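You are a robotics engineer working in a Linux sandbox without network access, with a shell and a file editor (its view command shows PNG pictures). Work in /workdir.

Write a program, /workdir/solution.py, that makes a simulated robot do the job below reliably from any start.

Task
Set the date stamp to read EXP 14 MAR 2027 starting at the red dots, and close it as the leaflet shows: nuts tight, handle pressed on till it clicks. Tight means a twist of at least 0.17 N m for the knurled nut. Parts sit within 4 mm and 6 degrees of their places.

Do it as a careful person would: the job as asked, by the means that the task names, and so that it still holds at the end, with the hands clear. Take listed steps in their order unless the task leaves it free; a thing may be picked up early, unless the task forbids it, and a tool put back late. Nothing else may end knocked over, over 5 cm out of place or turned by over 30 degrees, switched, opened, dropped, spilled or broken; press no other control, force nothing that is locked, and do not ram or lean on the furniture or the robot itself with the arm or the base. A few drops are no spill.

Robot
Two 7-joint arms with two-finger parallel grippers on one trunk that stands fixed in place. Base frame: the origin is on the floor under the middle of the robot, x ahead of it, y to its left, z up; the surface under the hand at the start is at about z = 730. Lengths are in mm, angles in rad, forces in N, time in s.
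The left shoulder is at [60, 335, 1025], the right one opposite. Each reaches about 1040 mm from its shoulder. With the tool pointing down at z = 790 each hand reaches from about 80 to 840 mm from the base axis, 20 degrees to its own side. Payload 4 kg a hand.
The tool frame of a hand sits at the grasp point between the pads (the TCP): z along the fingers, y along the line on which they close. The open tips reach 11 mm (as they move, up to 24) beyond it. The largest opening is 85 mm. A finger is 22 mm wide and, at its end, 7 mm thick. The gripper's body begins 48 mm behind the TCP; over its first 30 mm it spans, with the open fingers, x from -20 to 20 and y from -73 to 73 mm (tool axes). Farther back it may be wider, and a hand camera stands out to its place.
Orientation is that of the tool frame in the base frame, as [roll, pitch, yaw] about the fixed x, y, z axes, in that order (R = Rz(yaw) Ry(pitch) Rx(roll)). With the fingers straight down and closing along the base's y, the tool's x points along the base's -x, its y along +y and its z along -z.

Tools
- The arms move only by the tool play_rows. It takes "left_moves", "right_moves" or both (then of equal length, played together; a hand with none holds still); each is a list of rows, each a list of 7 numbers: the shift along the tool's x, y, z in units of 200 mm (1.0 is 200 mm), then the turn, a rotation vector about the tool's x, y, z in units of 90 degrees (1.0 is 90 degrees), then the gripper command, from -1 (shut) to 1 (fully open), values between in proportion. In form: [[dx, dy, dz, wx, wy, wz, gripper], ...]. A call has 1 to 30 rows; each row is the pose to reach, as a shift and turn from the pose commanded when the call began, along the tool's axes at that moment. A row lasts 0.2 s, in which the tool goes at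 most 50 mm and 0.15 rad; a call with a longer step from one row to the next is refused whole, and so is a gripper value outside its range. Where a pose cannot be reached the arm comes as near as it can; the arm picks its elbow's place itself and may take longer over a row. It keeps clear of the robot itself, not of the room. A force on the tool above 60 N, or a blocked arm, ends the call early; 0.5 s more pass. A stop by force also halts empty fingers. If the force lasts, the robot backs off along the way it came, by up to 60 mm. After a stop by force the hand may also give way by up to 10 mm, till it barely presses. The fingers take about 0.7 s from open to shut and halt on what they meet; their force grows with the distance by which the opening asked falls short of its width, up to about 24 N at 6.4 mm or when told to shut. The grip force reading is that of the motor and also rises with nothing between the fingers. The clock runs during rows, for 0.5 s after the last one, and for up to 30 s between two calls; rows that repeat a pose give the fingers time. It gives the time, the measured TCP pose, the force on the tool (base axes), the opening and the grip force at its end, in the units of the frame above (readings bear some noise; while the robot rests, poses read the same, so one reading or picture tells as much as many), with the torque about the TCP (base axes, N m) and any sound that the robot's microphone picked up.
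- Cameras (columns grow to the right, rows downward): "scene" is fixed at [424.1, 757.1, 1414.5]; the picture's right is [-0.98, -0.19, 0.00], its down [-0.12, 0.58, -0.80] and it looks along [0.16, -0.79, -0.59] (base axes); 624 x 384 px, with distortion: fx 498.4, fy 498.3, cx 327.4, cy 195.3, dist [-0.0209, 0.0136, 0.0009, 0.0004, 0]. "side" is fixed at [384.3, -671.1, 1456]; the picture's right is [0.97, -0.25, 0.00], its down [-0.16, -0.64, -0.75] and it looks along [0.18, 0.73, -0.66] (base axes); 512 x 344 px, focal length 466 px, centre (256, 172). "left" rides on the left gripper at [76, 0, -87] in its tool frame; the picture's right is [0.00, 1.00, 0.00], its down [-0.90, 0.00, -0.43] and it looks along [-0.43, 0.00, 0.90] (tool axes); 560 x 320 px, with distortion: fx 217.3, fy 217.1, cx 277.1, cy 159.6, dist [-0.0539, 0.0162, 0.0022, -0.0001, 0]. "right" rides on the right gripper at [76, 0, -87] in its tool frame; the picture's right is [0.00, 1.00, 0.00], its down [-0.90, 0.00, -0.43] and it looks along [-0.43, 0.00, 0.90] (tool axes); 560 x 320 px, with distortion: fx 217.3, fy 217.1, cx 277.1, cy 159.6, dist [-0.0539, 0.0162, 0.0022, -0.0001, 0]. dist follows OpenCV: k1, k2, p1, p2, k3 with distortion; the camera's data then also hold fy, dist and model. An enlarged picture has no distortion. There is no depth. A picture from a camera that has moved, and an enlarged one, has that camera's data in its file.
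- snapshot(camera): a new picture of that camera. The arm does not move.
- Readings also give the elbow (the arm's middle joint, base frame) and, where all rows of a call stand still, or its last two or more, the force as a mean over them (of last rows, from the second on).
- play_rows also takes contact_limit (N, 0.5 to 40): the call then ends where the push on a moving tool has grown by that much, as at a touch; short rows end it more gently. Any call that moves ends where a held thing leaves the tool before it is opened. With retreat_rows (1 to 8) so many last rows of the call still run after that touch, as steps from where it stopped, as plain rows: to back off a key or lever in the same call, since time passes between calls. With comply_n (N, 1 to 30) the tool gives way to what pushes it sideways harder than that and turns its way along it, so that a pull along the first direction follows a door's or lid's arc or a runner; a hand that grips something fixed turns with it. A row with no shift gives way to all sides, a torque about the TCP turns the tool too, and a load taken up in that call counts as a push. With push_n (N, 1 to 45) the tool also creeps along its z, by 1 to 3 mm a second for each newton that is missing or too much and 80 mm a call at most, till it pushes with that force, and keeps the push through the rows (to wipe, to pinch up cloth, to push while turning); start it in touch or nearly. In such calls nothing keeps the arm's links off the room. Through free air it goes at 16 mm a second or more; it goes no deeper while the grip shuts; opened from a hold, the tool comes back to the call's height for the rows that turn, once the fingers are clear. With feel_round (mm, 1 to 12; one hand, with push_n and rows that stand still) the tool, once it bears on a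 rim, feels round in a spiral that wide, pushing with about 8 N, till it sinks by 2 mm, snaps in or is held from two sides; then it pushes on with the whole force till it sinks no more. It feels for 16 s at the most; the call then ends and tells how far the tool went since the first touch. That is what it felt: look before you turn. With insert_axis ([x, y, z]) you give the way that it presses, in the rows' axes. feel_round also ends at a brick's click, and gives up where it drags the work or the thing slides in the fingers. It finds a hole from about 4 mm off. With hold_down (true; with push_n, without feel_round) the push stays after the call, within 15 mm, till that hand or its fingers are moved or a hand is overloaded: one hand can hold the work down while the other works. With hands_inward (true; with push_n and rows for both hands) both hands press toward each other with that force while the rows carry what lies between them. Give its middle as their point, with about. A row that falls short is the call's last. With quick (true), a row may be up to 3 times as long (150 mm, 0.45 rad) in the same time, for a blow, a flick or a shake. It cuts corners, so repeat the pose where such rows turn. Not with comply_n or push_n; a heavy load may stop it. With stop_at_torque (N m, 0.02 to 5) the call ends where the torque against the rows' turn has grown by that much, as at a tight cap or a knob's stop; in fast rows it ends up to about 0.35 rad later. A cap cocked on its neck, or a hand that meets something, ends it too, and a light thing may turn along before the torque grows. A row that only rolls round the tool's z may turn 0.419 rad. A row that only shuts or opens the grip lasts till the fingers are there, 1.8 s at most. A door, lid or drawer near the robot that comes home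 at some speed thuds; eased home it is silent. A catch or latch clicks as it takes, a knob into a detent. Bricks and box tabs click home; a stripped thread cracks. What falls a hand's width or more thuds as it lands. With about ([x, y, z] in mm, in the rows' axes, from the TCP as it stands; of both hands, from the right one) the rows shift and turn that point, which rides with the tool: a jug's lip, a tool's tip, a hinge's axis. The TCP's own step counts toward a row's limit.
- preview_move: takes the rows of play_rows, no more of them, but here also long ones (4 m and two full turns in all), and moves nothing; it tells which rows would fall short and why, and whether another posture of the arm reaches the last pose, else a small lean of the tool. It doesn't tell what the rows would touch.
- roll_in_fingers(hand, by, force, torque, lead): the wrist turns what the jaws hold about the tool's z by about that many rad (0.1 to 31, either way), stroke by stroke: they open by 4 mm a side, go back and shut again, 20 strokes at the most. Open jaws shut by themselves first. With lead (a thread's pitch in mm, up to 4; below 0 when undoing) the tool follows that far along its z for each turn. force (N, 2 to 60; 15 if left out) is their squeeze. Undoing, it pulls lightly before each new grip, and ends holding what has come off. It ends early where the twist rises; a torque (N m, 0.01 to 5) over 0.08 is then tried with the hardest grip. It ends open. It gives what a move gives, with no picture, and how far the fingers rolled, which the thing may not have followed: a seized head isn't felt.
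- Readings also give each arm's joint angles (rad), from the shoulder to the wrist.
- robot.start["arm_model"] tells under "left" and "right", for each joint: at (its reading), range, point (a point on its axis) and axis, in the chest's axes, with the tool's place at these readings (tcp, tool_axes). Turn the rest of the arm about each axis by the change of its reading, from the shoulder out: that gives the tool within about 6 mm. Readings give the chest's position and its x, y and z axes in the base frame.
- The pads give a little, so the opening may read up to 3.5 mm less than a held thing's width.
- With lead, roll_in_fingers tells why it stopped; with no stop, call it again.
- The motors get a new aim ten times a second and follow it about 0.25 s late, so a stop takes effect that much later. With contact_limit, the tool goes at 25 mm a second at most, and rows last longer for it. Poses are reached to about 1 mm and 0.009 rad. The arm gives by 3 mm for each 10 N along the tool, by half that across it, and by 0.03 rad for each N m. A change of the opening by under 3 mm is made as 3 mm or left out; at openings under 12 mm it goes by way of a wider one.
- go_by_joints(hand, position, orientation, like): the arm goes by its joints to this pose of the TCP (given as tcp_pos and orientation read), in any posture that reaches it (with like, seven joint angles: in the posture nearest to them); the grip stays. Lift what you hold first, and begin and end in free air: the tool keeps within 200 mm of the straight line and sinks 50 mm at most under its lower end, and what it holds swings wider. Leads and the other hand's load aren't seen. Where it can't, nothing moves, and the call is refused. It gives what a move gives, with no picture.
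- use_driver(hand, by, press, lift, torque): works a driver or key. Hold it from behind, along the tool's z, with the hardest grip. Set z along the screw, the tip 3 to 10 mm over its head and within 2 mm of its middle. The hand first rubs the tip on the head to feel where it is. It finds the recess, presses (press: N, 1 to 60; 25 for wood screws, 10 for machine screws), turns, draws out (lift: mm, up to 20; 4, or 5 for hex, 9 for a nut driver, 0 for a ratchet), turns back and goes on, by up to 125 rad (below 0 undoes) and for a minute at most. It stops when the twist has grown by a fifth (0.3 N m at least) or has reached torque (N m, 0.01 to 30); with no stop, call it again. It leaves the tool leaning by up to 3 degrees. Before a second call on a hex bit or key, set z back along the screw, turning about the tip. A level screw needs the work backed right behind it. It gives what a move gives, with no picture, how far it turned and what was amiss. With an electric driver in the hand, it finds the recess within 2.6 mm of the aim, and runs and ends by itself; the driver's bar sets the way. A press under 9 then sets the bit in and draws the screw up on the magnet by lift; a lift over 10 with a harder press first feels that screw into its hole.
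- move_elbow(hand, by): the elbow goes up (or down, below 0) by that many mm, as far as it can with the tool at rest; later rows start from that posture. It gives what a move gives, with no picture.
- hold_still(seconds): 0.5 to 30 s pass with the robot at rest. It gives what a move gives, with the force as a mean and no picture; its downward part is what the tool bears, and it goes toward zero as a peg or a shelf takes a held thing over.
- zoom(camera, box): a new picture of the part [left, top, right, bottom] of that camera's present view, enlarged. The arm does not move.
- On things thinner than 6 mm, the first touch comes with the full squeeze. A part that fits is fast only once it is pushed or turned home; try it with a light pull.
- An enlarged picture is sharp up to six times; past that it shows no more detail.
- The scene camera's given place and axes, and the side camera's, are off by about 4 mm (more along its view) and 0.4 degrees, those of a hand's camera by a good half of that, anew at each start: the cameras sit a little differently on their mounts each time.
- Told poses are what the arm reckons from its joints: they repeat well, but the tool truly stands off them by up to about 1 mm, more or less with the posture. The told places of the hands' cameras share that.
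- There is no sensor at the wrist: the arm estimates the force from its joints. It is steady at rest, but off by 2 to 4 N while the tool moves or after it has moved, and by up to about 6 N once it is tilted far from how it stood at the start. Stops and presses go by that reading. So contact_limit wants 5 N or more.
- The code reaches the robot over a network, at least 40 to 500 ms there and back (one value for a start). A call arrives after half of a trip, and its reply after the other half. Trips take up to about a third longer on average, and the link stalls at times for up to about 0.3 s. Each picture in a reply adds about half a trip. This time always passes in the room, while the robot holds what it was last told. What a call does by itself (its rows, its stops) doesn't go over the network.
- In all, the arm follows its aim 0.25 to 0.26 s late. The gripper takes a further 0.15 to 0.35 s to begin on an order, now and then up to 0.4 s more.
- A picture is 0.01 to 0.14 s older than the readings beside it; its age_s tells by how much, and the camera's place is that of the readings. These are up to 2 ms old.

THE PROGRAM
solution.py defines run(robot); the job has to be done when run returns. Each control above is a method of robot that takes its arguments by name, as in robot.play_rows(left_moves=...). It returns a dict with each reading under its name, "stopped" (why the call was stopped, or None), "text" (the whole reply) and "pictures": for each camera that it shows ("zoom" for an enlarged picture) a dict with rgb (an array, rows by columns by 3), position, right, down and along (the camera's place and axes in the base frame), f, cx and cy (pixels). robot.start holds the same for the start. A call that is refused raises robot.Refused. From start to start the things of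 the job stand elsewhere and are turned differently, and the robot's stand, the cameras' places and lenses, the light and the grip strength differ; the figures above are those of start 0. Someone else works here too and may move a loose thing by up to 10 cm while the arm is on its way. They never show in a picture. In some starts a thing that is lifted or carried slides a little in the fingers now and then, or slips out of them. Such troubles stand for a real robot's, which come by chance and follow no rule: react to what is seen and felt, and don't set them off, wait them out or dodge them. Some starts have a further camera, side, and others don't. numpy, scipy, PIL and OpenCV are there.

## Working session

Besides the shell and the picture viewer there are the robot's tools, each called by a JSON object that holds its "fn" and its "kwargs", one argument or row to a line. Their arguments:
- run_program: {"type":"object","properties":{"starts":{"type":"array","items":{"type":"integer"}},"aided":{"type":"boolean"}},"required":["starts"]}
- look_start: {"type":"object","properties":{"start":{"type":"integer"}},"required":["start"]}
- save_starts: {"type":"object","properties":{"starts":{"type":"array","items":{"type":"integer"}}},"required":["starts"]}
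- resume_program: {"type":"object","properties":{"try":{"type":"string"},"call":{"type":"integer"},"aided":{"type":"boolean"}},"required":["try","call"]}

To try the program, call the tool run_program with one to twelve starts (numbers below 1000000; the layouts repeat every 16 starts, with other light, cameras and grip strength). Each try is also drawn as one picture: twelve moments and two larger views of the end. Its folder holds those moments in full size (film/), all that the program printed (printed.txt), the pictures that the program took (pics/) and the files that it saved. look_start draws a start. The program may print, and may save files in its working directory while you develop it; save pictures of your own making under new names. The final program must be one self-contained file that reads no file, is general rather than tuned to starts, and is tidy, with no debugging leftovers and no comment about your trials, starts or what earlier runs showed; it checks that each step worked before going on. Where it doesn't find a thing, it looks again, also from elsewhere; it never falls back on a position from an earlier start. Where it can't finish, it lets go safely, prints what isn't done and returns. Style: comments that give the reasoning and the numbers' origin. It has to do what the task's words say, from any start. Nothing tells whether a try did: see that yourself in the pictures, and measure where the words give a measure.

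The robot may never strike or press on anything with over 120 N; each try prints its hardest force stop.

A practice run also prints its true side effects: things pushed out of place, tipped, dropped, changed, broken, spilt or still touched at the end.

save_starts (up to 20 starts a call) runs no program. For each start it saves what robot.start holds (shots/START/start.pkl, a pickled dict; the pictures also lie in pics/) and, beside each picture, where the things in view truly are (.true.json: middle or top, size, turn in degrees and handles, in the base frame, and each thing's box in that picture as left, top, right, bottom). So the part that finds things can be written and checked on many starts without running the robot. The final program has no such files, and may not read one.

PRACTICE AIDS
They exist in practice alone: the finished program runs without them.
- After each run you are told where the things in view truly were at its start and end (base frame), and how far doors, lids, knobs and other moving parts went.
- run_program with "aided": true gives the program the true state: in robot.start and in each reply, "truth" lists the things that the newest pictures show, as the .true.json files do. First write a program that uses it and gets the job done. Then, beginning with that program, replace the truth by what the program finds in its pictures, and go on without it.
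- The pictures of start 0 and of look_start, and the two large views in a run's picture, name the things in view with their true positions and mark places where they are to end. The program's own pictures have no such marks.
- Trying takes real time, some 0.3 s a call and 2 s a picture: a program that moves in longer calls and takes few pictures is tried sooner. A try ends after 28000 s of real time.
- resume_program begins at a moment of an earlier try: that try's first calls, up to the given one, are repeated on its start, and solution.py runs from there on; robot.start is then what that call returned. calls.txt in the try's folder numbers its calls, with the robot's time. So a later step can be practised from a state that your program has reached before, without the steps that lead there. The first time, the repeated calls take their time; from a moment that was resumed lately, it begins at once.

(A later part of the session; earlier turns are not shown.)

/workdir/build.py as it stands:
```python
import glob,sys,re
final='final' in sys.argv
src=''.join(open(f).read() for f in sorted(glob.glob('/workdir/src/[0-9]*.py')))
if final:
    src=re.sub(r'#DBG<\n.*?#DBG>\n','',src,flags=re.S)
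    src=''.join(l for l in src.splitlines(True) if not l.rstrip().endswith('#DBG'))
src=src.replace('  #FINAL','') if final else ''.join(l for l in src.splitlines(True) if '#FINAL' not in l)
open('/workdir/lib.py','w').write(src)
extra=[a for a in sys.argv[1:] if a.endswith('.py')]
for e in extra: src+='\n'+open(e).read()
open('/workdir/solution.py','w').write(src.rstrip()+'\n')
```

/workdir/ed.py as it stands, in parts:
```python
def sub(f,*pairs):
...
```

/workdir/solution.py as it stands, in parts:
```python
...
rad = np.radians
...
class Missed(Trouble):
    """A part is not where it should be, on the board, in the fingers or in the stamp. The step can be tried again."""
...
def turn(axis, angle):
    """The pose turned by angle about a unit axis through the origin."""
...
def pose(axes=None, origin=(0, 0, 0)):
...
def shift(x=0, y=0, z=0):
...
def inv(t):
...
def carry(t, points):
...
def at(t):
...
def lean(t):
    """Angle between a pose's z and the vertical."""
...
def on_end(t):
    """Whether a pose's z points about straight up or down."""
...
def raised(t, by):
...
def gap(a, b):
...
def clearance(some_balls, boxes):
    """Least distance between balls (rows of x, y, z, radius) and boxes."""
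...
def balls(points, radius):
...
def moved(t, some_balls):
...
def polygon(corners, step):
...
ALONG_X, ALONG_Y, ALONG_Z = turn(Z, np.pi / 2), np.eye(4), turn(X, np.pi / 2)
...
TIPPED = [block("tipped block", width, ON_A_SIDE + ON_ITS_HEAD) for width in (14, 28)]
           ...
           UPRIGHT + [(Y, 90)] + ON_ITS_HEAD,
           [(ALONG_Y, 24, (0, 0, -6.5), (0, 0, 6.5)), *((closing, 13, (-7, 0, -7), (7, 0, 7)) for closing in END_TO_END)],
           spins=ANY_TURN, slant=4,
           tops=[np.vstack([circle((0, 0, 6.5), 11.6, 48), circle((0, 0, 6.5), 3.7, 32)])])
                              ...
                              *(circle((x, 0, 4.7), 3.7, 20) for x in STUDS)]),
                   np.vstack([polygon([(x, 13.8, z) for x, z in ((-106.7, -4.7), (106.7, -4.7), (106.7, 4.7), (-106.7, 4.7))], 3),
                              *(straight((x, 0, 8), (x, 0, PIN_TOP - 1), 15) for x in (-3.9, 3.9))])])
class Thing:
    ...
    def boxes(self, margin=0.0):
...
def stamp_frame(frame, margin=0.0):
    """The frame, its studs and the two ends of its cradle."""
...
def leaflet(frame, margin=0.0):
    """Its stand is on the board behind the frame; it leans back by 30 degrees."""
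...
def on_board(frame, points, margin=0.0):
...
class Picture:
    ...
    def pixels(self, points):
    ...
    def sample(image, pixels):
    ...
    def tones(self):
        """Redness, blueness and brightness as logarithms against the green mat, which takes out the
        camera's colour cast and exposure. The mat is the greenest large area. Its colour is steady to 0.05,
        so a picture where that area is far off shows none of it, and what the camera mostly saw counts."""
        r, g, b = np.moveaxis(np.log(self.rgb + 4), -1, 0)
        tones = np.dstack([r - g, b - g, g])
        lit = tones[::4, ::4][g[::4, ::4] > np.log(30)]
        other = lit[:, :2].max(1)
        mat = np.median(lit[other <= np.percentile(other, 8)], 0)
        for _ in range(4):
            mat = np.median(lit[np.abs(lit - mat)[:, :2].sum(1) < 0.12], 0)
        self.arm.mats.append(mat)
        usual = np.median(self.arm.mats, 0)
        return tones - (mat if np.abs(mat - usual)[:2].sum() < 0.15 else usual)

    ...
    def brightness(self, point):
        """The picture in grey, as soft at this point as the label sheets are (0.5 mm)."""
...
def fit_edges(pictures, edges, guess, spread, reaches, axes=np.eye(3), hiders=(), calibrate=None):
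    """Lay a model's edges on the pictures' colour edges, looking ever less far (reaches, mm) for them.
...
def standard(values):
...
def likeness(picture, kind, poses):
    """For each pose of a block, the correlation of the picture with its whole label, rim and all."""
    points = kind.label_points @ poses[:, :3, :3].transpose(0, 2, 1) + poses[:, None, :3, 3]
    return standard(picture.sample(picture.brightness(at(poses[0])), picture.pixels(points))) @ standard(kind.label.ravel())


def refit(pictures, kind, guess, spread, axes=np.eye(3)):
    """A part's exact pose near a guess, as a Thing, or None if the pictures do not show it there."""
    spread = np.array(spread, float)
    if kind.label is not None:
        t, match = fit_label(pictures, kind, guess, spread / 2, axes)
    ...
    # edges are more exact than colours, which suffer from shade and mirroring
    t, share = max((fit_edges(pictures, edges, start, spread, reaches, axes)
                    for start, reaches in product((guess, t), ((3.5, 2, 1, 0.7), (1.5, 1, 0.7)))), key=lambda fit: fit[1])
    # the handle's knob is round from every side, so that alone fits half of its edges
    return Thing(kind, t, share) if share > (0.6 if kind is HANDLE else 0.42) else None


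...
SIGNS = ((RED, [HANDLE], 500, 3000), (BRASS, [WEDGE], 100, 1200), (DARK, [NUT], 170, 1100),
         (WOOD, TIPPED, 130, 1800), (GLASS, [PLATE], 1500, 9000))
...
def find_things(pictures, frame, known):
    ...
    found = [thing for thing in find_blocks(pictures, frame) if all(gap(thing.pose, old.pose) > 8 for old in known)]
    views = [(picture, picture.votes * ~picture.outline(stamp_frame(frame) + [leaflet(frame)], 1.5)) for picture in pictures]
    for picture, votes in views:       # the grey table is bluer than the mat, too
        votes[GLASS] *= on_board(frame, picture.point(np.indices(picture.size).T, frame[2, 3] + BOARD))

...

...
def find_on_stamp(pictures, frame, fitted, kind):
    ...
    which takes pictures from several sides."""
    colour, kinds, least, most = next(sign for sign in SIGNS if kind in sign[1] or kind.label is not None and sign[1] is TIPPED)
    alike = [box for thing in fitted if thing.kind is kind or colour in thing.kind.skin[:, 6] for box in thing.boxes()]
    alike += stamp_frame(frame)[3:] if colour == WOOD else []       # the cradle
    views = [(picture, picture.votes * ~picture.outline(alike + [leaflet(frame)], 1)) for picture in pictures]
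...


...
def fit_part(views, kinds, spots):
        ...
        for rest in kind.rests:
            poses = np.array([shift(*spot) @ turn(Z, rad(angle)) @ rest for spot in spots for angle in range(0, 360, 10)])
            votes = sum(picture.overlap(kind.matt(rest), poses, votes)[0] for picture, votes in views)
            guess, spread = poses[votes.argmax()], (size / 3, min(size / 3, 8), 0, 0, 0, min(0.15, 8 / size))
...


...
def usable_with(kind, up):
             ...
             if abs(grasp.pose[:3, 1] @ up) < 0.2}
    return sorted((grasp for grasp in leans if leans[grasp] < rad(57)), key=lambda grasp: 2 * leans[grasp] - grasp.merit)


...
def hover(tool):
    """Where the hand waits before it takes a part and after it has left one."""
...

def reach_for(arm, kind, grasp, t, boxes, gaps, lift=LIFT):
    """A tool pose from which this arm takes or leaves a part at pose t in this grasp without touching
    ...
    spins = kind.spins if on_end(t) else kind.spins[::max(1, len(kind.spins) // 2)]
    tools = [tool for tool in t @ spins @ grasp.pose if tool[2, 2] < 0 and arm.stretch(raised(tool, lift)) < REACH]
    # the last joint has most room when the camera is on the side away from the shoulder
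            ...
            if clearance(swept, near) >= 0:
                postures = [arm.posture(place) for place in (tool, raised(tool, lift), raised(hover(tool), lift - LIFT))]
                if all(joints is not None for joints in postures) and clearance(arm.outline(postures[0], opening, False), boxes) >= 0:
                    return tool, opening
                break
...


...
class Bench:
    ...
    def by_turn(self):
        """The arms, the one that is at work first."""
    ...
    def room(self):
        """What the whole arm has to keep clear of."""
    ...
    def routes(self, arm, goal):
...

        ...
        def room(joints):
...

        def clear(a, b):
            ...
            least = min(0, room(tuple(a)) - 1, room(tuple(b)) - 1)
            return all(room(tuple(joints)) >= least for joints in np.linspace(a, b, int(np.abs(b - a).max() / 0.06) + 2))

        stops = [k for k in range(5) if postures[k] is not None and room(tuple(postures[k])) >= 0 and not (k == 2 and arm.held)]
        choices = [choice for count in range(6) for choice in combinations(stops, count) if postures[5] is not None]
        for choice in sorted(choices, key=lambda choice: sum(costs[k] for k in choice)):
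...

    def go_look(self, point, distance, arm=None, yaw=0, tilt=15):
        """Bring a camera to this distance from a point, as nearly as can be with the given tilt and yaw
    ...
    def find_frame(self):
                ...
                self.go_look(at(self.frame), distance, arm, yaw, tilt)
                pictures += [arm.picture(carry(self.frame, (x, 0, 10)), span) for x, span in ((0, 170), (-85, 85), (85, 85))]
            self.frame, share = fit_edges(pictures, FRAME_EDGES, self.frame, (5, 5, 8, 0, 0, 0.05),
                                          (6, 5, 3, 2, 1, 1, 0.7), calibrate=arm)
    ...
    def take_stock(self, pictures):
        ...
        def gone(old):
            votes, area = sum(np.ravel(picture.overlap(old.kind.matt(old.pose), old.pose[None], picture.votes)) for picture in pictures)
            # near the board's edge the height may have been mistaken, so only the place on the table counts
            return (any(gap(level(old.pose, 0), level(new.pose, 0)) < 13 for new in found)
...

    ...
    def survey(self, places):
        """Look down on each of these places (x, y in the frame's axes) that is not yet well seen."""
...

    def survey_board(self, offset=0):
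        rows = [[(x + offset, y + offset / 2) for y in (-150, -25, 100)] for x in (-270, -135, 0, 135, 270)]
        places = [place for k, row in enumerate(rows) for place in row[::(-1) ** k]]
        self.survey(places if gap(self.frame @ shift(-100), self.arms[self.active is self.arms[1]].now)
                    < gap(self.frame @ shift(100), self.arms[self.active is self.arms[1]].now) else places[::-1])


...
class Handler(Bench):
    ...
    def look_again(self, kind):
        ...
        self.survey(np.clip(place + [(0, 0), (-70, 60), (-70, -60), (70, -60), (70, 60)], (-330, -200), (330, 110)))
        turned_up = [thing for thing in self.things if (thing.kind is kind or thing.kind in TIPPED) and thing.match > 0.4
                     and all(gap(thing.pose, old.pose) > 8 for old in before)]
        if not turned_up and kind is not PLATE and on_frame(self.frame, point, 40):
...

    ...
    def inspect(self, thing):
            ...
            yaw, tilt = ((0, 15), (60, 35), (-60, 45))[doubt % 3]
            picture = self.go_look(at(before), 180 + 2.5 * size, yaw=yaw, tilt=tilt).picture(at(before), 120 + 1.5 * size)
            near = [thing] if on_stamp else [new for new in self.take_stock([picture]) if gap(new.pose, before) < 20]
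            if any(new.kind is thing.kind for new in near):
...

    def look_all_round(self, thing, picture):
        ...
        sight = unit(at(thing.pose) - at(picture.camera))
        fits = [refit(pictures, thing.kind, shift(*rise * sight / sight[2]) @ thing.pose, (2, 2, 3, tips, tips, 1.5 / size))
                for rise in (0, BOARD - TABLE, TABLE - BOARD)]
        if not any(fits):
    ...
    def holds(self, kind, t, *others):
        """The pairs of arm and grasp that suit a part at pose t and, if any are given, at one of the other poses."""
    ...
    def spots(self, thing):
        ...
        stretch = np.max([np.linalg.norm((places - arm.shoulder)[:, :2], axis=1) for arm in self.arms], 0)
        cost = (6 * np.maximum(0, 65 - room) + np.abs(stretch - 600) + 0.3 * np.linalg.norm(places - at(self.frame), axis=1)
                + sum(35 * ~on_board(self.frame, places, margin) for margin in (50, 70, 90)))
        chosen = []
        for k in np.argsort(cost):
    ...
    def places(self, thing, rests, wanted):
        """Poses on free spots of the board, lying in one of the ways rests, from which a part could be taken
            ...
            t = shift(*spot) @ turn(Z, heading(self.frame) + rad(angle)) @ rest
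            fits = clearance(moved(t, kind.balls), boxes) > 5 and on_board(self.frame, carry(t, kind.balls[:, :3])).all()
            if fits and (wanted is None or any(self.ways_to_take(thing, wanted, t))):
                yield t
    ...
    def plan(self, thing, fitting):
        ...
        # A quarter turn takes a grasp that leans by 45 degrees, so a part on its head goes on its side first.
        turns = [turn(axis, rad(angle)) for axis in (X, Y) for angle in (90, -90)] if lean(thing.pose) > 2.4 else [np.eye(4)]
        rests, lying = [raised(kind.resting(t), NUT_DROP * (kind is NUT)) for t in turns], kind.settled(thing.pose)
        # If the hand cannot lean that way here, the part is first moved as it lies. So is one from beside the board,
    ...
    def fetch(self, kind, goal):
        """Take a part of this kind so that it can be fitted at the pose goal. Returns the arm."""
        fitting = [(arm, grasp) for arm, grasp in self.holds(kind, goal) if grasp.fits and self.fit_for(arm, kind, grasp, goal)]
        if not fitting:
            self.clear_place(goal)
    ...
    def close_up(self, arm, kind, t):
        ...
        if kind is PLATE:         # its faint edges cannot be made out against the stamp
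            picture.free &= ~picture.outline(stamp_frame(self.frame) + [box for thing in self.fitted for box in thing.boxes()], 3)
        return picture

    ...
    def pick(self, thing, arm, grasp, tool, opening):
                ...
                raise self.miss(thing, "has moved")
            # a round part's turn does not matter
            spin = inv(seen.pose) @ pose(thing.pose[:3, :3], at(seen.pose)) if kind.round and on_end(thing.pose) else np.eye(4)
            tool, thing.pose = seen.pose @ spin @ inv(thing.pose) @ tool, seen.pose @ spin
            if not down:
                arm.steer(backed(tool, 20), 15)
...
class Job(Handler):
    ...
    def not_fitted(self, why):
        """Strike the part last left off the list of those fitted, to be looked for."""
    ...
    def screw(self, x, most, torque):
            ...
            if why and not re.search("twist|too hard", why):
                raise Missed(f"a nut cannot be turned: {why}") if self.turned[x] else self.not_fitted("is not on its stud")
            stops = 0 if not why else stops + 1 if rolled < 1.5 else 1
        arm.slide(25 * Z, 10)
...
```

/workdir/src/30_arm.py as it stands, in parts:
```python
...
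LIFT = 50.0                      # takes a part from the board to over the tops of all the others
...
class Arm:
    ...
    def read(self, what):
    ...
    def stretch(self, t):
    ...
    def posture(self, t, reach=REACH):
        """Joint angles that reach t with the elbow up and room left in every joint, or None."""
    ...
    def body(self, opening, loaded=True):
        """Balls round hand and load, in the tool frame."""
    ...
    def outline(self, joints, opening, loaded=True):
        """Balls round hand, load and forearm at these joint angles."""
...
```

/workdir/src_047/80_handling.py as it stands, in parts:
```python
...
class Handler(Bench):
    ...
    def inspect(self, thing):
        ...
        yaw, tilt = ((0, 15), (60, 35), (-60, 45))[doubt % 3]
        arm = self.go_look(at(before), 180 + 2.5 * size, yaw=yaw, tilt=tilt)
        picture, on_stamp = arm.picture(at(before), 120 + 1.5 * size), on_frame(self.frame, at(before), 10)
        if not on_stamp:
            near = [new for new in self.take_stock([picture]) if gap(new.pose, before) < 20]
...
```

```bash
cd /workdir && cat > e_tmp.py <<'EOF'
from ed import *
s=open('src/30_arm.py').read(); open('src/30_arm.py','w').write('\n\n'+s)
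sub('40','np.median(self.arm.mats, 0)','np.nanmedian(self.arm.mats, 0)')
sub('20','''           [(ALONG_Y, 24, (0, 0, -6.5), (0, 0, 6.5)), *((closing, 13,''','''           [(ALONG_Y, 24, (0, 0, -6.5), (0, 0, 6.5)),
            *((closing, 13,''',
'''np.vstack([polygon([(x, 13.8, z) for x, z in ((-106.7, -4.7), (106.7, -4.7), (106.7, 4.7), (-106.7, 4.7))], 3),''',
'''np.vstack([polygon([(-106.7, 13.8, -4.7), (106.7, 13.8, -4.7),
                                       (106.7, 13.8, 4.7), (-106.7, 13.8, 4.7)], 3),''')
sub('45','''    return standard(picture.sample(picture.brightness(at(poses[0])), picture.pixels(points))) @ standard(kind.label.ravel())
''','''    seen = picture.sample(picture.brightness(at(poses[0])), picture.pixels(points))
    return standard(seen) @ standard(kind.label.ravel())
''','''    t, share = max((fit_edges(pictures, edges, start, spread, reaches, axes)
                    for start, reaches in product((guess, t), ((3.5, 2, 1, 0.7), (1.5, 1, 0.7)))), key=lambda fit: fit[1])
''','''    fits = [fit_edges(pictures, edges, start, spread, reaches, axes)
            for start, reaches in product((guess, t), ((3.5, 2, 1, 0.7), (1.5, 1, 0.7)))]
    t, share = max(fits, key=lambda fit: fit[1])
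''')
sub('50','''    views = [(picture, picture.votes * ~picture.outline(stamp_frame(frame) + [leaflet(frame)], 1.5)) for picture in pictures]
''','''    fixed = stamp_frame(frame) + [leaflet(frame)]
    views = [(picture, picture.votes * ~picture.outline(fixed, 1.5)) for picture in pictures]
''','''    colour, kinds, least, most = next(sign for sign in SIGNS if kind in sign[1] or kind.label is not None and sign[1] is TIPPED)
''','''    colour, kinds, least, most = next(sign for sign in SIGNS
                                      if kind in sign[1] or kind.label is not None and sign[1] is TIPPED)
''','''@ rest for spot in spots for angle in range(0, 360, 10)])''','''@ rest
                              for spot in spots for angle in range(0, 360, 10)])''')
sub('60','''    return sorted((grasp for grasp in leans if leans[grasp] < rad(57)), key=lambda''','''    return sorted((grasp for grasp in leans if leans[grasp] < rad(57)),
                  key=lambda''',
'''                postures = [arm.posture(place) for place in (tool, raised(tool, lift), raised(hover(tool), lift - LIFT))]
                if all(joints is not None for joints in postures) and clearance(arm.outline(postures[0], opening, False), boxes) >= 0:
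''','''                postures = [arm.posture(place) for place in (tool, raised(tool, LIFT), hover(tool))]
                if (all(joints is not None for joints in postures)
                        and clearance(arm.outline(postures[0], opening, False), boxes) >= 0):
''','boxes, gaps, lift=LIFT):','boxes, gaps):','arm.stretch(raised(tool, lift))','arm.stretch(raised(tool, LIFT))')
sub('70','''            return all(room(tuple(joints)) >= least for joints in np.linspace(a, b, int(np.abs(b - a).max() / 0.06) + 2))
''','''            count = int(np.abs(b - a).max() / 0.06) + 2
            return all(room(tuple(joints)) >= least for joints in np.linspace(a, b, count))
''','''        stops = [k for k in range(5) if postures[k] is not None and room''','''        stops = [k for k in range(5)
                 if postures[k] is not None and room''',
'''(x, 0, 10)), span) for x, span in ((0, 170)''','''(x, 0, 10)), span)
                             for x, span in ((0, 170)''',
'''old.pose[None], picture.votes)) for picture in pictures)''','''old.pose[None], picture.votes))
                              for picture in pictures)''',
'''        self.survey(places if gap(self.frame @ shift(-100), self.arms[self.active is self.arms[1]].now)
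                    < gap(self.frame @ shift(100), self.arms[self.active is self.arms[1]].now) else places[::-1])
''','''        # begin at the end where the hand at work is
        self.survey(places if carry(inv(self.frame), at(self.by_turn()[0].now))[0] < 0 else places[::-1])
''','''    def survey_board(self, offset=0):
''','''    def survey_board(self, offset=0):
        """Look over the whole board in a zigzag; another offset (mm) gives other views."""
''')
sub('80','''        turned_up = [thing for thing in self.things if (thing.kind is kind or thing.kind in TIPPED) and thing.match > 0.4
                     and all(''','''        turned_up = [thing for thing in self.things if (thing.kind is kind or thing.kind in TIPPED)
                     and thing.match > 0.4 and all(''',
'''            picture = self.go_look(at(before), 180 + 2.5 * size, yaw=yaw, tilt=tilt).picture(at(before), 120 + 1.5 * size)
''','''            arm = self.go_look(at(before), 180 + 2.5 * size, yaw=yaw, tilt=tilt)
            picture = arm.picture(at(before), 120 + 1.5 * size)
''','''        fits = [refit(pictures, thing.kind, shift(*rise * sight / sight[2]) @ thing.pose, (2, 2, 3, tips, tips, 1.5 / size))
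''','''        spread = (2, 2, 3, tips, tips, 1.5 / size)
        fits = [refit(pictures, thing.kind, shift(*rise * sight / sight[2]) @ thing.pose, spread)
''','''np.abs(stretch - 600) + 0.3 * np.linalg.norm(places - at(self.frame), axis=1)
''','''np.abs(stretch - 600)
                + 0.3 * np.linalg.norm(places - at(self.frame), axis=1)
''','''            fits = clearance(moved(t, kind.balls), boxes) > 5 and on_board(self.frame, carry(t, kind.balls[:, :3])).all()
''','''            body = moved(t, kind.balls)
            fits = clearance(body, boxes) > 5 and on_board(self.frame, body[:, :3]).all()
''','''        turns = [turn(axis, rad(angle)) for axis in (X, Y) for angle in (90, -90)] if lean(thing.pose) > 2.4 else [np.eye(4)]
''','''        onto_a_side = [turn(axis, rad(angle)) for axis in (X, Y) for angle in (90, -90)]
        turns = onto_a_side if lean(thing.pose) > 2.4 else [np.eye(4)]
''','''in self.holds(kind, goal) if grasp.fits and''','''in self.holds(kind, goal)
                   if grasp.fits and''',
'''            picture.free &= ~picture.outline(stamp_frame(self.frame) + [box for thing in self.fitted for box in thing.boxes()], 3)
''','''            stamp = stamp_frame(self.frame) + [box for thing in self.fitted for box in thing.boxes()]
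            picture.free &= ~picture.outline(stamp, 3)
''','''            # a round part's turn does not matter
            spin = inv(seen.pose) @ pose(thing.pose[:3, :3], at(seen.pose)) if kind.round and on_end(thing.pose) else np.eye(4)
            tool, thing.pose = seen.pose @ spin @ inv(thing.pose) @ tool, seen.pose @ spin
''','''            if kind.round and on_end(thing.pose):       # its turn does not matter
                seen.pose = pose(thing.pose[:3, :3], at(seen.pose))
            tool, thing.pose = seen.pose @ inv(thing.pose) @ tool, seen.pose
''')
sub('90','''                raise Missed(f"a nut cannot be turned: {why}") if self.turned[x] else self.not_fitted("is not on its stud")
''','''                if not self.turned[x]:
                    raise self.not_fitted("is not on its stud")
                raise Missed(f"a nut cannot be turned: {why}")
''')
EOF
grep -n "reach_for(" src/*.py | cut -c1-150; python3 e_tmp.py && python3 build.py final && awk 'length>120 {print NR": "$0}' solution.py; python3 -c "import solution" && diff <(cat src_048/[0-9]*.py) <(cat src/[0-9]*.py) | grep -c '^[<>]'
```

```text
src/60_grasps.py:72:def reach_for(arm, kind, grasp, t, boxes, gaps, lift=LIFT):
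src/80_handling.py:121:        return reach_for(arm, kind, grasp, goal, self.obstacles(), LEAVE_GAPS)
src/80_handling.py:133:            reach = reach_for(arm, thing.kind, grasp, thing.pose if t is None else t, boxes, PICK_GAPS)
src/80_handling.py:324:            reach = suits and reach_for(arm, kind, arm.grasp, place, self.obstacles(), PICK_GAPS)
95
```

{"fn": "run_program", "kwargs": {
  "starts": [128,129,130,131,132,133,134,135,136,137,138,139]
}}

```text
start 128: the program ran to its end; ended at 1885 s after 668 calls; force stops 0; side effects: none; picture: runs/049_start128/film.png
truly, at the start (base frame, mm): expiry type block middle [659.0, -268.0, 758.0], turned -38.0 degrees; figure one type block middle [650.0, -100.0, 758.0], turned -10.0 degrees; figure four type block middle [553.0, -260.0, 758.0], turned 112.0 degrees; march type block middle [508.0, -7.0, 758.0], turned -164.0 degrees; figure two type block middle [707.0, -149.0, 758.0], turned -24.0 degrees; figure zero type block middle [497.0, 248.0, 758.0], turned 35.0 degrees; figure two type block middle [631.0, 81.0, 758.0], turned 61.0 degrees; figure seven type block middle [750.0, 313.0, 758.0], turned -7.0 degrees; brass wedge middle [665.0, 285.0, 756.0], turned 176.0 degrees; clear back plate middle [772.0, 55.0, 755.0], turned 102.0 degrees; knurled nut middle [794.0, 320.0, 748.0], turned 83.0 degrees; knurled nut middle [797.0, 214.0, 748.0], turned -61.0 degrees; stamp handle middle [757.0, -116.0, 757.0], turned 86.0 degrees; figure five type block middle [565.0, 60.0, 758.0], turned -87.0 degrees; may type block middle [555.0, -140.0, 758.0], turned -95.0 degrees; figure three type block middle [645.0, -215.0, 758.0], turned -90.0 degrees
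truly, at the end (base frame, mm): expiry type block middle [695.0, 89.0, 760.0], turned -90.0 degrees; figure one type block middle [695.0, 68.0, 760.0], turned -90.0 degrees; figure four type block middle [695.0, 54.0, 760.0], turned -90.0 degrees; march type block middle [695.0, 33.0, 760.0], turned -90.0 degrees; figure two type block middle [695.0, -16.0, 760.0], turned -90.0 degrees; figure zero type block middle [695.0, -2.0, 760.0], turned -90.0 degrees; figure two type block middle [694.0, 12.0, 760.0], turned -90.0 degrees; figure seven type block middle [695.0, -30.0, 760.0], turned -90.0 degrees; brass wedge middle [695.0, -45.0, 763.0], turned 90.0 degrees; clear back plate middle [695.0, 26.0, 790.0], turned 89.0 degrees; knurled nut middle [694.0, -68.0, 793.0], turned 32.0 degrees; knurled nut middle [696.0, 120.0, 794.0], turned -66.0 degrees; stamp handle middle [695.0, 26.0, 822.0], turned -146.0 degrees
The stamp is set to EXP 14 MAR 2027 and closed.

start 129: the program ran to its end; ended at 1794 s after 717 calls; force stops 0; side effects: none; picture: runs/049_start129/film.png
truly, at the start (base frame, mm): expiry type block middle [622.0, -56.0, 758.0], turned -158.0 degrees; figure one type block middle [623.0, 222.0, 758.0], turned 58.0 degrees; figure four type block middle [782.0, 224.0, 758.0], turned -84.0 degrees; march type block middle [571.0, 200.0, 758.0], turned -47.0 degrees; figure two type block middle [742.0, -30.0, 758.0], turned -9.0 degrees; figure zero type block middle [607.0, 23.0, 758.0], turned -148.0 degrees; figure two type block middle [613.0, 74.0, 758.0], turned 50.0 degrees; figure seven type block middle [559.0, 280.0, 758.0], turned 32.0 degrees; brass wedge middle [511.0, 125.0, 756.0], turned 118.0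 degrees; clear back plate middle [790.0, 75.0, 755.0], turned -90.0 degrees; knurled nut middle [709.0, 316.0, 748.0], turned -179.0 degrees; knurled nut middle [745.0, 245.0, 748.0], turned -90.0 degrees; stamp handle middle [703.0, -163.0, 757.0], turned -149.0 degrees; may type block middle [555.0, -90.0, 758.0], turned -95.0 degrees; figure three type block middle [645.0, -165.0, 758.0], turned -90.0 degrees; figure five type block middle [565.0, 110.0, 758.0], turned -87.0 degrees
truly, at the end (base frame, mm): expiry type block middle [696.0, 138.0, 760.0], turned -90.0 degrees; figure one type block middle [695.0, 117.0, 760.0], turned -90.0 degrees; figure four type block middle [695.0, 103.0, 760.0], turned -90.0 degrees; march type block middle [695.0, 82.0, 760.0], turned -90.0 degrees; figure two type block middle [695.0, 61.0, 760.0], turned -90.0 degrees; figure zero type block middle [695.0, 47.0, 760.0], turned -90.0 degrees; figure two type block middle [695.0, 33.0, 760.0], turned -90.0 degrees; figure seven type block middle [695.0, 19.0, 760.0], turned -90.0 degrees; brass wedge middle [695.0, 3.0, 763.0], turned -90.0 degrees; clear back plate middle [696.0, 74.0, 790.0], turned -90.0 degrees; knurled nut middle [695.0, -20.0, 793.0], turned 84.0 degrees; knurled nut middle [695.0, 168.0, 794.0], turned 32.0 degrees; stamp handle middle [696.0, 74.0, 822.0], turned 25.0 degrees
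Setback: the EXP has moved.
Setback: the 2 does not go into its place.
Setback: the handle left the fingers.
Setback: the handle left the fingers.
Setback: the left arm found no clear way.
The stamp is set to EXP 14 MAR 2027 and closed.

start 130: the program ran to its end; ended at 1616 s after 802 calls; force stops 0; side effects: none; picture: runs/049_start130/film.png
truly, at the start (base frame, mm): expiry type block middle [513.0, -263.0, 758.0], turned -21.0 degrees; figure one type block middle [625.0, 120.0, 758.0], turned -44.0 degrees; figure four type block middle [607.0, -106.0, 758.0], turned 66.0 degrees; march type block middle [507.0, 66.0, 758.0], turned 164.0 degrees; figure two type block middle [629.0, 78.0, 758.0], turned -68.0 degrees; figure zero type block middle [508.0, -100.0, 758.0], turned -172.0 degrees; figure two type block middle [720.0, 337.0, 745.0], turned -90.0 degrees; figure seven type block middle [794.0, 208.0, 758.0], turned 53.0 degrees; brass wedge middle [496.0, -219.0, 756.0], turned -155.0 degrees; clear back plate middle [749.0, 11.0, 755.0], turned -86.0 degrees; knurled nut middle [807.0, 272.0, 748.0], turned 15.0 degrees; knurled nut middle [716.0, 197.0, 748.0], turned -115.0 degrees; stamp handle middle [714.0, -143.0, 757.0], turned 77.0 degrees; may type block middle [555.0, -140.0, 758.0], turned -95.0 degrees; figure three type block middle [645.0, -215.0, 758.0], turned -90.0 degrees; figure five type block middle [565.0, 60.0, 758.0], turned -87.0 degrees
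truly, at the end (base frame, mm): expiry type block middle [694.0, 89.0, 760.0], turned -90.0 degrees; figure one type block middle [694.0, 68.0, 760.0], turned -90.0 degrees; figure four type block middle [694.0, 54.0, 760.0], turned -90.0 degrees; march type block middle [695.0, 33.0, 760.0], turned -90.0 degrees; figure two type block middle [694.0, 12.0, 760.0], turned -90.0 degrees; figure zero type block middle [694.0, -2.0, 760.0], turned -90.0 degrees; figure two type block middle [720.0, 337.0, 745.0], turned -90.0 degrees; figure seven type block middle [794.0, 208.0, 758.0], turned 52.0 degrees; brass wedge middle [496.0, -219.0, 756.0], turned -155.0 degrees; clear back plate middle [749.0, 11.0, 755.0], turned -86.0 degrees; knurled nut middle [807.0, 272.0, 748.0], turned 15.0 degrees; knurled nut middle [716.0, 197.0, 748.0], turned -115.0 degrees; stamp handle middle [714.0, -143.0, 757.0], turned 77.0 degrees
Setback: the MAR has moved.
Setback: the 2 is not where it was.
Setback: the tipped block cannot be taken where it is.
Setback: the tipped block cannot be taken where it is.
Setback: the tipped block cannot be taken where it is.
Setback: the 2 is not where it was.
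Setback: the 2 is not where it was.
Setback: the 2 is not where it was.
Setback: the tipped block cannot be taken where it is.
Setback: the 2 is not where it was.
Setback: the tipped block cannot be taken where it is.
Stopped: ten tries did not do it. Not done: the block 2, the block 7, the wedge, the plate, the first nut, the second nut, tightening the nuts, the handle.

start 131: the program ran to its end; ended at 1471 s after 479 calls; force stops 0; side effects: none; picture: runs/049_start131/film.png
truly, at the start (base frame, mm): expiry type block middle [729.0, 51.0, 758.0], turned 104.0 degrees; figure one type block middle [282.0, -59.0, 758.0], turned 49.0 degrees; figure four type block middle [437.0, -98.0, 758.0], turned -46.0 degrees; march type block middle [327.0, -146.0, 758.0], turned -154.0 degrees; figure two type block middle [696.0, -10.0, 758.0], turned -46.0 degrees; figure zero type block middle [633.0, -17.0, 758.0], turned 145.0 degrees; figure two type block middle [437.0, 32.0, 758.0], turned 137.0 degrees; figure seven type block middle [608.0, -140.0, 758.0], turned -121.0 degrees; brass wedge middle [640.0, -82.0, 756.0], turned -54.0 degrees; clear back plate middle [598.0, 123.0, 755.0], turned 171.0 degrees; knurled nut middle [327.0, 168.0, 748.0], turned 86.0 degrees; knurled nut middle [397.0, 56.0, 748.0], turned 75.0 degrees; stamp handle middle [755.0, 144.0, 757.0], turned 87.0 degrees; leaflet middle [575.0, 284.0, 875.0], turned 0.0 degrees; green work board middle [575.0, 120.0, 740.0], turned 0.0 degrees; figure five type block middle [540.0, -85.0, 758.0], turned 3.0 degrees
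truly, at the end (base frame, mm): expiry type block middle [511.0, 46.0, 760.0], turned 0.0 degrees; figure one type block middle [532.0, 45.0, 760.0], turned 0.0 degrees; figure four type block middle [546.0, 45.0, 760.0], turned 0.0 degrees; march type block middle [567.0, 45.0, 760.0], turned 0.0 degrees; figure two type block middle [588.0, 45.0, 760.0], turned 0.0 degrees; figure zero type block middle [602.0, 45.0, 760.0], turned 0.0 degrees; figure two type block middle [616.0, 45.0, 760.0], turned 0.0 degrees; figure seven type block middle [630.0, 45.0, 760.0], turned 0.0 degrees; brass wedge middle [646.0, 45.0, 763.0], turned 180.0 degrees; clear back plate middle [575.0, 45.0, 790.0], turned 179.0 degrees; knurled nut middle [669.0, 45.0, 793.0], turned 47.0 degrees; knurled nut middle [481.0, 46.0, 794.0], turned 78.0 degrees; stamp handle middle [575.0, 45.0, 822.0], turned -156.0 degrees; leaflet middle [575.0, 284.0, 875.0], turned 0.0 degrees
The stamp is set to EXP 14 MAR 2027 and closed.

start 132: the program ran to its end; ended at 1628 s after 539 calls; force stops 0; side effects: none; picture: runs/049_start132/film.png
truly, at the start (base frame, mm): expiry type block middle [793.0, -115.0, 758.0], turned -163.0 degrees; figure one type block middle [298.0, -142.0, 758.0], turned -145.0 degrees; figure four type block middle [505.0, -85.0, 758.0], turned 70.0 degrees; march type block middle [449.0, -126.0, 758.0], turned 177.0 degrees; figure two type block middle [763.0, 48.0, 758.0], turned -112.0 degrees; figure zero type block middle [668.0, 90.0, 758.0], turned 123.0 degrees; figure two type block middle [632.0, -46.0, 758.0], turned 81.0 degrees; figure seven type block middle [333.0, 48.0, 758.0], turned -88.0 degrees; brass wedge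 middle [739.0, -137.0, 756.0], turned -171.0 degrees; clear back plate middle [575.0, 140.0, 755.0], turned 0.0 degrees; knurled nut middle [314.0, 191.0, 748.0], turned 148.0 degrees; knurled nut middle [411.0, 60.0, 748.0], turned 68.0 degrees; stamp handle middle [739.0, 100.0, 757.0], turned -155.0 degrees; leaflet middle [575.0, 284.0, 875.0], turned 0.0 degrees; figure five type block middle [540.0, -85.0, 758.0], turned 3.0 degrees; green work board middle [575.0, 120.0, 740.0], turned 0.0 degrees
truly, at the end (base frame, mm): expiry type block middle [512.0, 45.0, 760.0], turned 0.0 degrees; figure one type block middle [533.0, 45.0, 760.0], turned 0.0 degrees; figure four type block middle [547.0, 45.0, 760.0], turned 0.0 degrees; march type block middle [568.0, 45.0, 760.0], turned 0.0 degrees; figure two type block middle [617.0, 45.0, 760.0], turned -1.0 degrees; figure zero type block middle [603.0, 45.0, 760.0], turned 0.0 degrees; figure two type block middle [589.0, 45.0, 760.0], turned 0.0 degrees; figure seven type block middle [631.0, 44.0, 760.0], turned 0.0 degrees; brass wedge middle [646.0, 44.0, 763.0], turned 0.0 degrees; clear back plate middle [576.0, 45.0, 790.0], turned 0.0 degrees; knurled nut middle [670.0, 44.0, 793.0], turned -136.0 degrees; knurled nut middle [482.0, 45.0, 794.0], turned 69.0 degrees; stamp handle middle [576.0, 45.0, 822.0], turned 23.0 degrees; leaflet middle [575.0, 284.0, 875.0], turned 0.0 degrees
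Setback: the handle is not where it was.
The stamp is set to EXP 14 MAR 2027 and closed.

start 133: the program ran to its end; ended at 1504 s after 517 calls; force stops 0; side effects: none; picture: runs/049_start133/film.png
truly, at the start (base frame, mm): expiry type block middle [605.0, 16.0, 758.0], turned -95.0 degrees; figure one type block middle [717.0, 120.0, 758.0], turned 144.0 degrees; figure four type block middle [651.0, -42.0, 758.0], turned -161.0 degrees; march type block middle [608.0, 208.0, 758.0], turned 74.0 degrees; figure two type block middle [498.0, -310.0, 758.0], turned -131.0 degrees; figure zero type block middle [715.0, -179.0, 758.0], turned -107.0 degrees; figure two type block middle [628.0, 67.0, 758.0], turned 89.0 degrees; figure seven type block middle [512.0, -15.0, 758.0], turned 167.0 degrees; brass wedge middle [497.0, -266.0, 756.0], turned 54.0 degrees; clear back plate middle [790.0, -25.0, 755.0], turned -90.0 degrees; knurled nut middle [725.0, 274.0, 748.0], turned 64.0 degrees; knurled nut middle [736.0, 173.0, 748.0], turned 25.0 degrees; stamp handle middle [711.0, -234.0, 757.0], turned 71.0 degrees; may type block middle [555.0, -190.0, 758.0], turned -95.0 degrees; figure five type block middle [565.0, 10.0, 758.0], turned -87.0 degrees; figure three type block middle [645.0, -265.0, 758.0], turned -90.0 degrees
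truly, at the end (base frame, mm): expiry type block middle [695.0, 39.0, 760.0], turned -90.0 degrees; figure one type block middle [695.0, 18.0, 760.0], turned -90.0 degrees; figure four type block middle [695.0, 4.0, 760.0], turned -90.0 degrees; march type block middle [695.0, -17.0, 760.0], turned -90.0 degrees; figure two type block middle [695.0, -67.0, 760.0], turned -91.0 degrees; figure zero type block middle [695.0, -53.0, 760.0], turned -91.0 degrees; figure two type block middle [694.0, -39.0, 760.0], turned -90.0 degrees; figure seven type block middle [695.0, -81.0, 760.0], turned -91.0 degrees; brass wedge middle [694.0, -95.0, 763.0], turned 89.0 degrees; clear back plate middle [695.0, -25.0, 790.0], turned -91.0 degrees; knurled nut middle [694.0, -119.0, 793.0], turned 8.0 degrees; knurled nut middle [696.0, 69.0, 794.0], turned 34.0 degrees; stamp handle middle [695.0, -25.0, 822.0], turned -39.0 degrees
Setback: the MAR has moved.
The stamp is set to EXP 14 MAR 2027 and closed.

start 134: the program ran to its end; ended at 1317 s after 479 calls; force stops 0; side effects: none; picture: runs/049_start134/film.png
truly, at the start (base frame, mm): expiry type block middle [641.0, -48.0, 758.0], turned -38.0 degrees; figure one type block middle [640.0, 173.0, 758.0], turned -131.0 degrees; figure four type block middle [650.0, 77.0, 758.0], turned -167.0 degrees; march type block middle [581.0, 46.0, 758.0], turned 112.0 degrees; figure two type block middle [654.0, -118.0, 758.0], turned -148.0 degrees; figure zero type block middle [628.0, 38.0, 758.0], turned 9.0 degrees; figure two type block middle [743.0, 205.0, 758.0], turned -81.0 degrees; figure seven type block middle [523.0, 255.0, 758.0], turned -156.0 degrees; brass wedge middle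 [640.0, -204.0, 756.0], turned -40.0 degrees; clear back plate middle [790.0, 75.0, 755.0], turned -90.0 degrees; knurled nut middle [754.0, 354.0, 748.0], turned -104.0 degrees; knurled nut middle [790.0, 306.0, 748.0], turned 74.0 degrees; stamp handle middle [706.0, -172.0, 757.0], turned -99.0 degrees; may type block middle [555.0, -90.0, 758.0], turned -95.0 degrees; figure five type block middle [565.0, 110.0, 758.0], turned -87.0 degrees; figure three type block middle [645.0, -165.0, 758.0], turned -90.0 degrees
truly, at the end (base frame, mm): expiry type block middle [696.0, 138.0, 760.0], turned -90.0 degrees; figure one type block middle [696.0, 117.0, 760.0], turned -90.0 degrees; figure four type block middle [695.0, 103.0, 760.0], turned -90.0 degrees; march type block middle [695.0, 82.0, 760.0], turned -90.0 degrees; figure two type block middle [696.0, 33.0, 760.0], turned -90.0 degrees; figure zero type block middle [696.0, 47.0, 760.0], turned -90.0 degrees; figure two type block middle [695.0, 61.0, 760.0], turned -90.0 degrees; figure seven type block middle [695.0, 19.0, 760.0], turned -90.0 degrees; brass wedge middle [695.0, 4.0, 763.0], turned -90.0 degrees; clear back plate middle [696.0, 75.0, 790.0], turned -90.0 degrees; knurled nut middle [696.0, -20.0, 793.0], turned -161.0 degrees; knurled nut middle [696.0, 168.0, 794.0], turned 58.0 degrees; stamp handle middle [696.0, 74.0, 822.0], turned -13.0 degrees
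The stamp is set to EXP 14 MAR 2027 and closed.

start 135: the program ran to its end; ended at 1814 s after 690 calls; force stops 0; side effects: none; picture: runs/049_start135/film.png
truly, at the start (base frame, mm): expiry type block middle [500.0, -111.0, 758.0], turned -58.0 degrees; figure one type block middle [614.0, 44.0, 758.0], turned -41.0 degrees; figure four type block middle [798.0, 136.0, 758.0], turned -38.0 degrees; march type block middle [595.0, 133.0, 758.0], turned -9.0 degrees; figure two type block middle [743.0, -169.0, 758.0], turned -2.0 degrees; figure zero type block middle [704.0, -157.0, 758.0], turned -179.0 degrees; figure two type block middle [499.0, 33.0, 758.0], turned 38.0 degrees; figure seven type block middle [639.0, 141.0, 758.0], turned -20.0 degrees; brass wedge middle [654.0, 214.0, 756.0], turned 50.0 degrees; clear back plate middle [790.0, -25.0, 755.0], turned -90.0 degrees; knurled nut middle [724.0, 222.0, 748.0], turned 75.0 degrees; knurled nut middle [748.0, 71.0, 748.0], turned -7.0 degrees; stamp handle middle [751.0, -260.0, 757.0], turned 124.0 degrees; may type block middle [555.0, -190.0, 758.0], turned -95.0 degrees; figure three type block middle [645.0, -265.0, 758.0], turned -90.0 degrees; figure five type block middle [565.0, 10.0, 758.0], turned -87.0 degrees
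truly, at the end (base frame, mm): expiry type block middle [695.0, 39.0, 760.0], turned -90.0 degrees; figure one type block middle [695.0, 18.0, 760.0], turned -90.0 degrees; figure four type block middle [695.0, 4.0, 760.0], turned -90.0 degrees; march type block middle [695.0, -17.0, 760.0], turned -90.0 degrees; figure two type block middle [694.0, -38.0, 760.0], turned -90.0 degrees; figure zero type block middle [695.0, -52.0, 760.0], turned -90.0 degrees; figure two type block middle [695.0, -66.0, 760.0], turned -90.0 degrees; figure seven type block middle [694.0, -80.0, 760.0], turned -90.0 degrees; brass wedge middle [694.0, -95.0, 763.0], turned -90.0 degrees; clear back plate middle [695.0, -24.0, 790.0], turned -91.0 degrees; knurled nut middle [694.0, -119.0, 793.0], turned -44.0 degrees; knurled nut middle [696.0, 69.0, 794.0], turned 177.0 degrees; stamp handle middle [695.0, -25.0, 822.0], turned -112.0 degrees
Setback: the 0 left the fingers.
Setback: the handle left the fingers.
Setback: the left arm found no clear way.
Setback: the handle left the fingers.
The stamp is set to EXP 14 MAR 2027 and closed.

start 136: the program ran to its end; ended at 1847 s after 610 calls; force stops 0; side effects: none; picture: runs/049_start136/film.png
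truly, at the start (base frame, mm): expiry type block middle [625.0, -116.0, 758.0], turned 45.0 degrees; figure one type block middle [503.0, 197.0, 758.0], turned 144.0 degrees; figure four type block middle [702.0, -368.0, 737.0], turned -123.0 degrees; march type block middle [792.0, 161.0, 758.0], turned 97.0 degrees; figure two type block middle [718.0, -305.0, 758.0], turned -119.0 degrees; figure zero type block middle [515.0, -165.0, 758.0], turned 154.0 degrees; figure two type block middle [498.0, 255.0, 758.0], turned -114.0 degrees; figure seven type block middle [580.0, 189.0, 758.0], turned 20.0 degrees; brass wedge middle [582.0, 69.0, 756.0], turned 156.0 degrees; clear back plate middle [790.0, -25.0, 755.0], turned -90.0 degrees; knurled nut middle [781.0, 260.0, 748.0], turned 176.0 degrees; knurled nut middle [727.0, 180.0, 748.0], turned -132.0 degrees; stamp handle middle [757.0, -255.0, 757.0], turned -28.0 degrees; figure five type block middle [565.0, 10.0, 758.0], turned -87.0 degrees; may type block middle [555.0, -190.0, 758.0], turned -95.0 degrees; figure three type block middle [645.0, -265.0, 758.0], turned -90.0 degrees
truly, at the end (base frame, mm): expiry type block middle [696.0, 38.0, 760.0], turned -91.0 degrees; figure one type block middle [695.0, 17.0, 760.0], turned -91.0 degrees; figure four type block middle [695.0, 3.0, 760.0], turned -91.0 degrees; march type block middle [695.0, -18.0, 760.0], turned -91.0 degrees; figure two type block middle [695.0, -39.0, 760.0], turned -91.0 degrees; figure zero type block middle [695.0, -53.0, 760.0], turned -91.0 degrees; figure two type block middle [694.0, -67.0, 760.0], turned -91.0 degrees; figure seven type block middle [695.0, -81.0, 760.0], turned -91.0 degrees; brass wedge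 middle [694.0, -96.0, 763.0], turned -90.0 degrees; clear back plate middle [695.0, -25.0, 790.0], turned -91.0 degrees; knurled nut middle [694.0, -120.0, 793.0], turned 137.0 degrees; knurled nut middle [696.0, 68.0, 794.0], turned -130.0 degrees; stamp handle middle [695.0, -25.0, 822.0], turned 146.0 degrees
Setback: the tipped block left the fingers.
Setback: the handle left the fingers.
The stamp is set to EXP 14 MAR 2027 and closed.

start 137: the program ran to its end; ended at 1722 s after 648 calls; force stops 0; side effects: none; picture: runs/049_start137/film.png
truly, at the start (base frame, mm): expiry type block middle [651.0, -209.0, 758.0], turned 25.0 degrees; figure one type block middle [574.0, 73.0, 758.0], turned -59.0 degrees; figure four type block middle [711.0, -189.0, 758.0], turned 6.0 degrees; march type block middle [633.0, 217.0, 758.0], turned -165.0 degrees; figure two type block middle [526.0, -201.0, 758.0], turned -42.0 degrees; figure zero type block middle [537.0, -7.0, 758.0], turned -63.0 degrees; figure two type block middle [707.0, 229.0, 758.0], turned 100.0 degrees; figure seven type block middle [585.0, 342.0, 758.0], turned 79.0 degrees; brass wedge middle [728.0, -126.0, 756.0], turned -178.0 degrees; clear back plate middle [774.0, 75.0, 755.0], turned -89.0 degrees; knurled nut middle [727.0, 361.0, 748.0], turned 153.0 degrees; knurled nut middle [718.0, 300.0, 748.0], turned -120.0 degrees; stamp handle middle [779.0, -140.0, 757.0], turned -132.0 degrees; may type block middle [555.0, -90.0, 758.0], turned -95.0 degrees; figure three type block middle [645.0, -165.0, 758.0], turned -90.0 degrees; figure five type block middle [565.0, 110.0, 758.0], turned -87.0 degrees
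truly, at the end (base frame, mm): expiry type block middle [695.0, 139.0, 760.0], turned -90.0 degrees; figure one type block middle [695.0, 118.0, 760.0], turned -90.0 degrees; figure four type block middle [695.0, 104.0, 760.0], turned -90.0 degrees; march type block middle [695.0, 83.0, 760.0], turned -90.0 degrees; figure two type block middle [696.0, 34.0, 760.0], turned -90.0 degrees; figure zero type block middle [695.0, 48.0, 760.0], turned -90.0 degrees; figure two type block middle [695.0, 62.0, 760.0], turned -90.0 degrees; figure seven type block middle [696.0, 20.0, 760.0], turned -90.0 degrees; brass wedge middle [696.0, 5.0, 763.0], turned -90.0 degrees; clear back plate middle [696.0, 76.0, 790.0], turned -90.0 degrees; knurled nut middle [696.0, -19.0, 793.0], turned 110.0 degrees; knurled nut middle [695.0, 169.0, 794.0], turned -134.0 degrees; stamp handle middle [696.0, 76.0, 822.0], turned 164.0 degrees
Setback: the 7 left the fingers.
Setback: the handle left the fingers.
Setback: the handle left the fingers.
Setback: the handle left the fingers.
The stamp is set to EXP 14 MAR 2027 and closed.

start 138: the program ran to its end; ended at 1477 s after 546 calls; force stops 0; side effects: none; picture: runs/049_start138/film.png
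truly, at the start (base frame, mm): expiry type block middle [607.0, -300.0, 746.0], turned 66.0 degrees; figure one type block middle [635.0, 311.0, 758.0], turned 81.0 degrees; figure four type block middle [605.0, -164.0, 758.0], turned -162.0 degrees; march type block middle [597.0, 178.0, 758.0], turned 130.0 degrees; figure two type block middle [632.0, 37.0, 758.0], turned 111.0 degrees; figure zero type block middle [503.0, -111.0, 758.0], turned -144.0 degrees; figure two type block middle [634.0, 107.0, 758.0], turned 123.0 degrees; figure seven type block middle [752.0, 147.0, 758.0], turned 104.0 degrees; brass wedge middle [565.0, -87.0, 756.0], turned -82.0 degrees; clear back plate middle [799.0, 80.0, 755.0], turned 89.0 degrees; knurled nut middle [817.0, 270.0, 748.0], turned 147.0 degrees; knurled nut middle [713.0, 219.0, 748.0], turned -17.0 degrees; stamp handle middle [739.0, -137.0, 757.0], turned -156.0 degrees; may type block middle [555.0, -140.0, 758.0], turned -95.0 degrees; figure three type block middle [645.0, -215.0, 758.0], turned -90.0 degrees; figure five type block middle [565.0, 60.0, 758.0], turned -87.0 degrees
truly, at the end (base frame, mm): expiry type block middle [695.0, 88.0, 760.0], turned -90.0 degrees; figure one type block middle [695.0, 67.0, 760.0], turned -90.0 degrees; figure four type block middle [695.0, 53.0, 760.0], turned -90.0 degrees; march type block middle [695.0, 32.0, 760.0], turned -90.0 degrees; figure two type block middle [695.0, 11.0, 760.0], turned -90.0 degrees; figure zero type block middle [695.0, -3.0, 760.0], turned -90.0 degrees; figure two type block middle [696.0, -17.0, 760.0], turned -90.0 degrees; figure seven type block middle [695.0, -31.0, 760.0], turned -90.0 degrees; brass wedge middle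 [696.0, -46.0, 763.0], turned -90.0 degrees; clear back plate middle [696.0, 24.0, 790.0], turned 90.0 degrees; knurled nut middle [696.0, -70.0, 793.0], turned 118.0 degrees; knurled nut middle [695.0, 118.0, 794.0], turned -16.0 degrees; stamp handle middle [696.0, 24.0, 822.0], turned -143.0 degrees
The stamp is set to EXP 14 MAR 2027 and closed.

start 139: the program ran to its end; ended at 1496 s after 501 calls; force stops 0; side effects: none; picture: runs/049_start139/film.png
truly, at the start (base frame, mm): expiry type block middle [450.0, -133.0, 758.0], turned 115.0 degrees; figure one type block middle [344.0, 95.0, 758.0], turned 50.0 degrees; figure four type block middle [342.0, -126.0, 758.0], turned 77.0 degrees; march type block middle [501.0, -128.0, 758.0], turned -121.0 degrees; figure two type block middle [729.0, -133.0, 758.0], turned 39.0 degrees; figure zero type block middle [376.0, 8.0, 758.0], turned 136.0 degrees; figure two type block middle [479.0, 96.0, 758.0], turned 147.0 degrees; figure seven type block middle [597.0, -112.0, 758.0], turned 58.0 degrees; brass wedge middle [878.0, -80.0, 756.0], turned -84.0 degrees; clear back plate middle [575.0, 140.0, 755.0], turned 0.0 degrees; knurled nut middle [294.0, 131.0, 748.0], turned 105.0 degrees; knurled nut middle [417.0, 130.0, 748.0], turned -117.0 degrees; stamp handle middle [793.0, 113.0, 757.0], turned 161.0 degrees; leaflet middle [575.0, 284.0, 875.0], turned 0.0 degrees; green work board middle [575.0, 120.0, 740.0], turned 0.0 degrees; figure five type block middle [540.0, -85.0, 758.0], turned 3.0 degrees
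truly, at the end (base frame, mm): expiry type block middle [512.0, 45.0, 760.0], turned 0.0 degrees; figure one type block middle [533.0, 45.0, 760.0], turned 0.0 degrees; figure four type block middle [547.0, 45.0, 760.0], turned 0.0 degrees; march type block middle [568.0, 45.0, 760.0], turned 0.0 degrees; figure two type block middle [617.0, 45.0, 760.0], turned 0.0 degrees; figure zero type block middle [603.0, 45.0, 760.0], turned 0.0 degrees; figure two type block middle [589.0, 44.0, 760.0], turned 0.0 degrees; figure seven type block middle [631.0, 44.0, 760.0], turned 0.0 degrees; brass wedge middle [646.0, 44.0, 763.0], turned 180.0 degrees; clear back plate middle [576.0, 45.0, 790.0], turned 0.0 degrees; knurled nut middle [670.0, 44.0, 793.0], turned 101.0 degrees; knurled nut middle [482.0, 45.0, 794.0], turned -116.0 degrees; stamp handle middle [576.0, 45.0, 822.0], turned -56.0 degrees; leaflet middle [575.0, 284.0, 875.0], turned 0.0 degrees; door lever middle [-12.0, 572.0, 1021.0], turned to -0.0 degrees (shut 0.0, open 40.0)
truly, parts that move: door lever turns from 0 (shut) to 40 (open) degrees: -0 at the start, -0 to -0 on the way, -0 at the end
Setback: the handle left the fingers.
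The stamp is set to EXP 14 MAR 2027 and closed.
```

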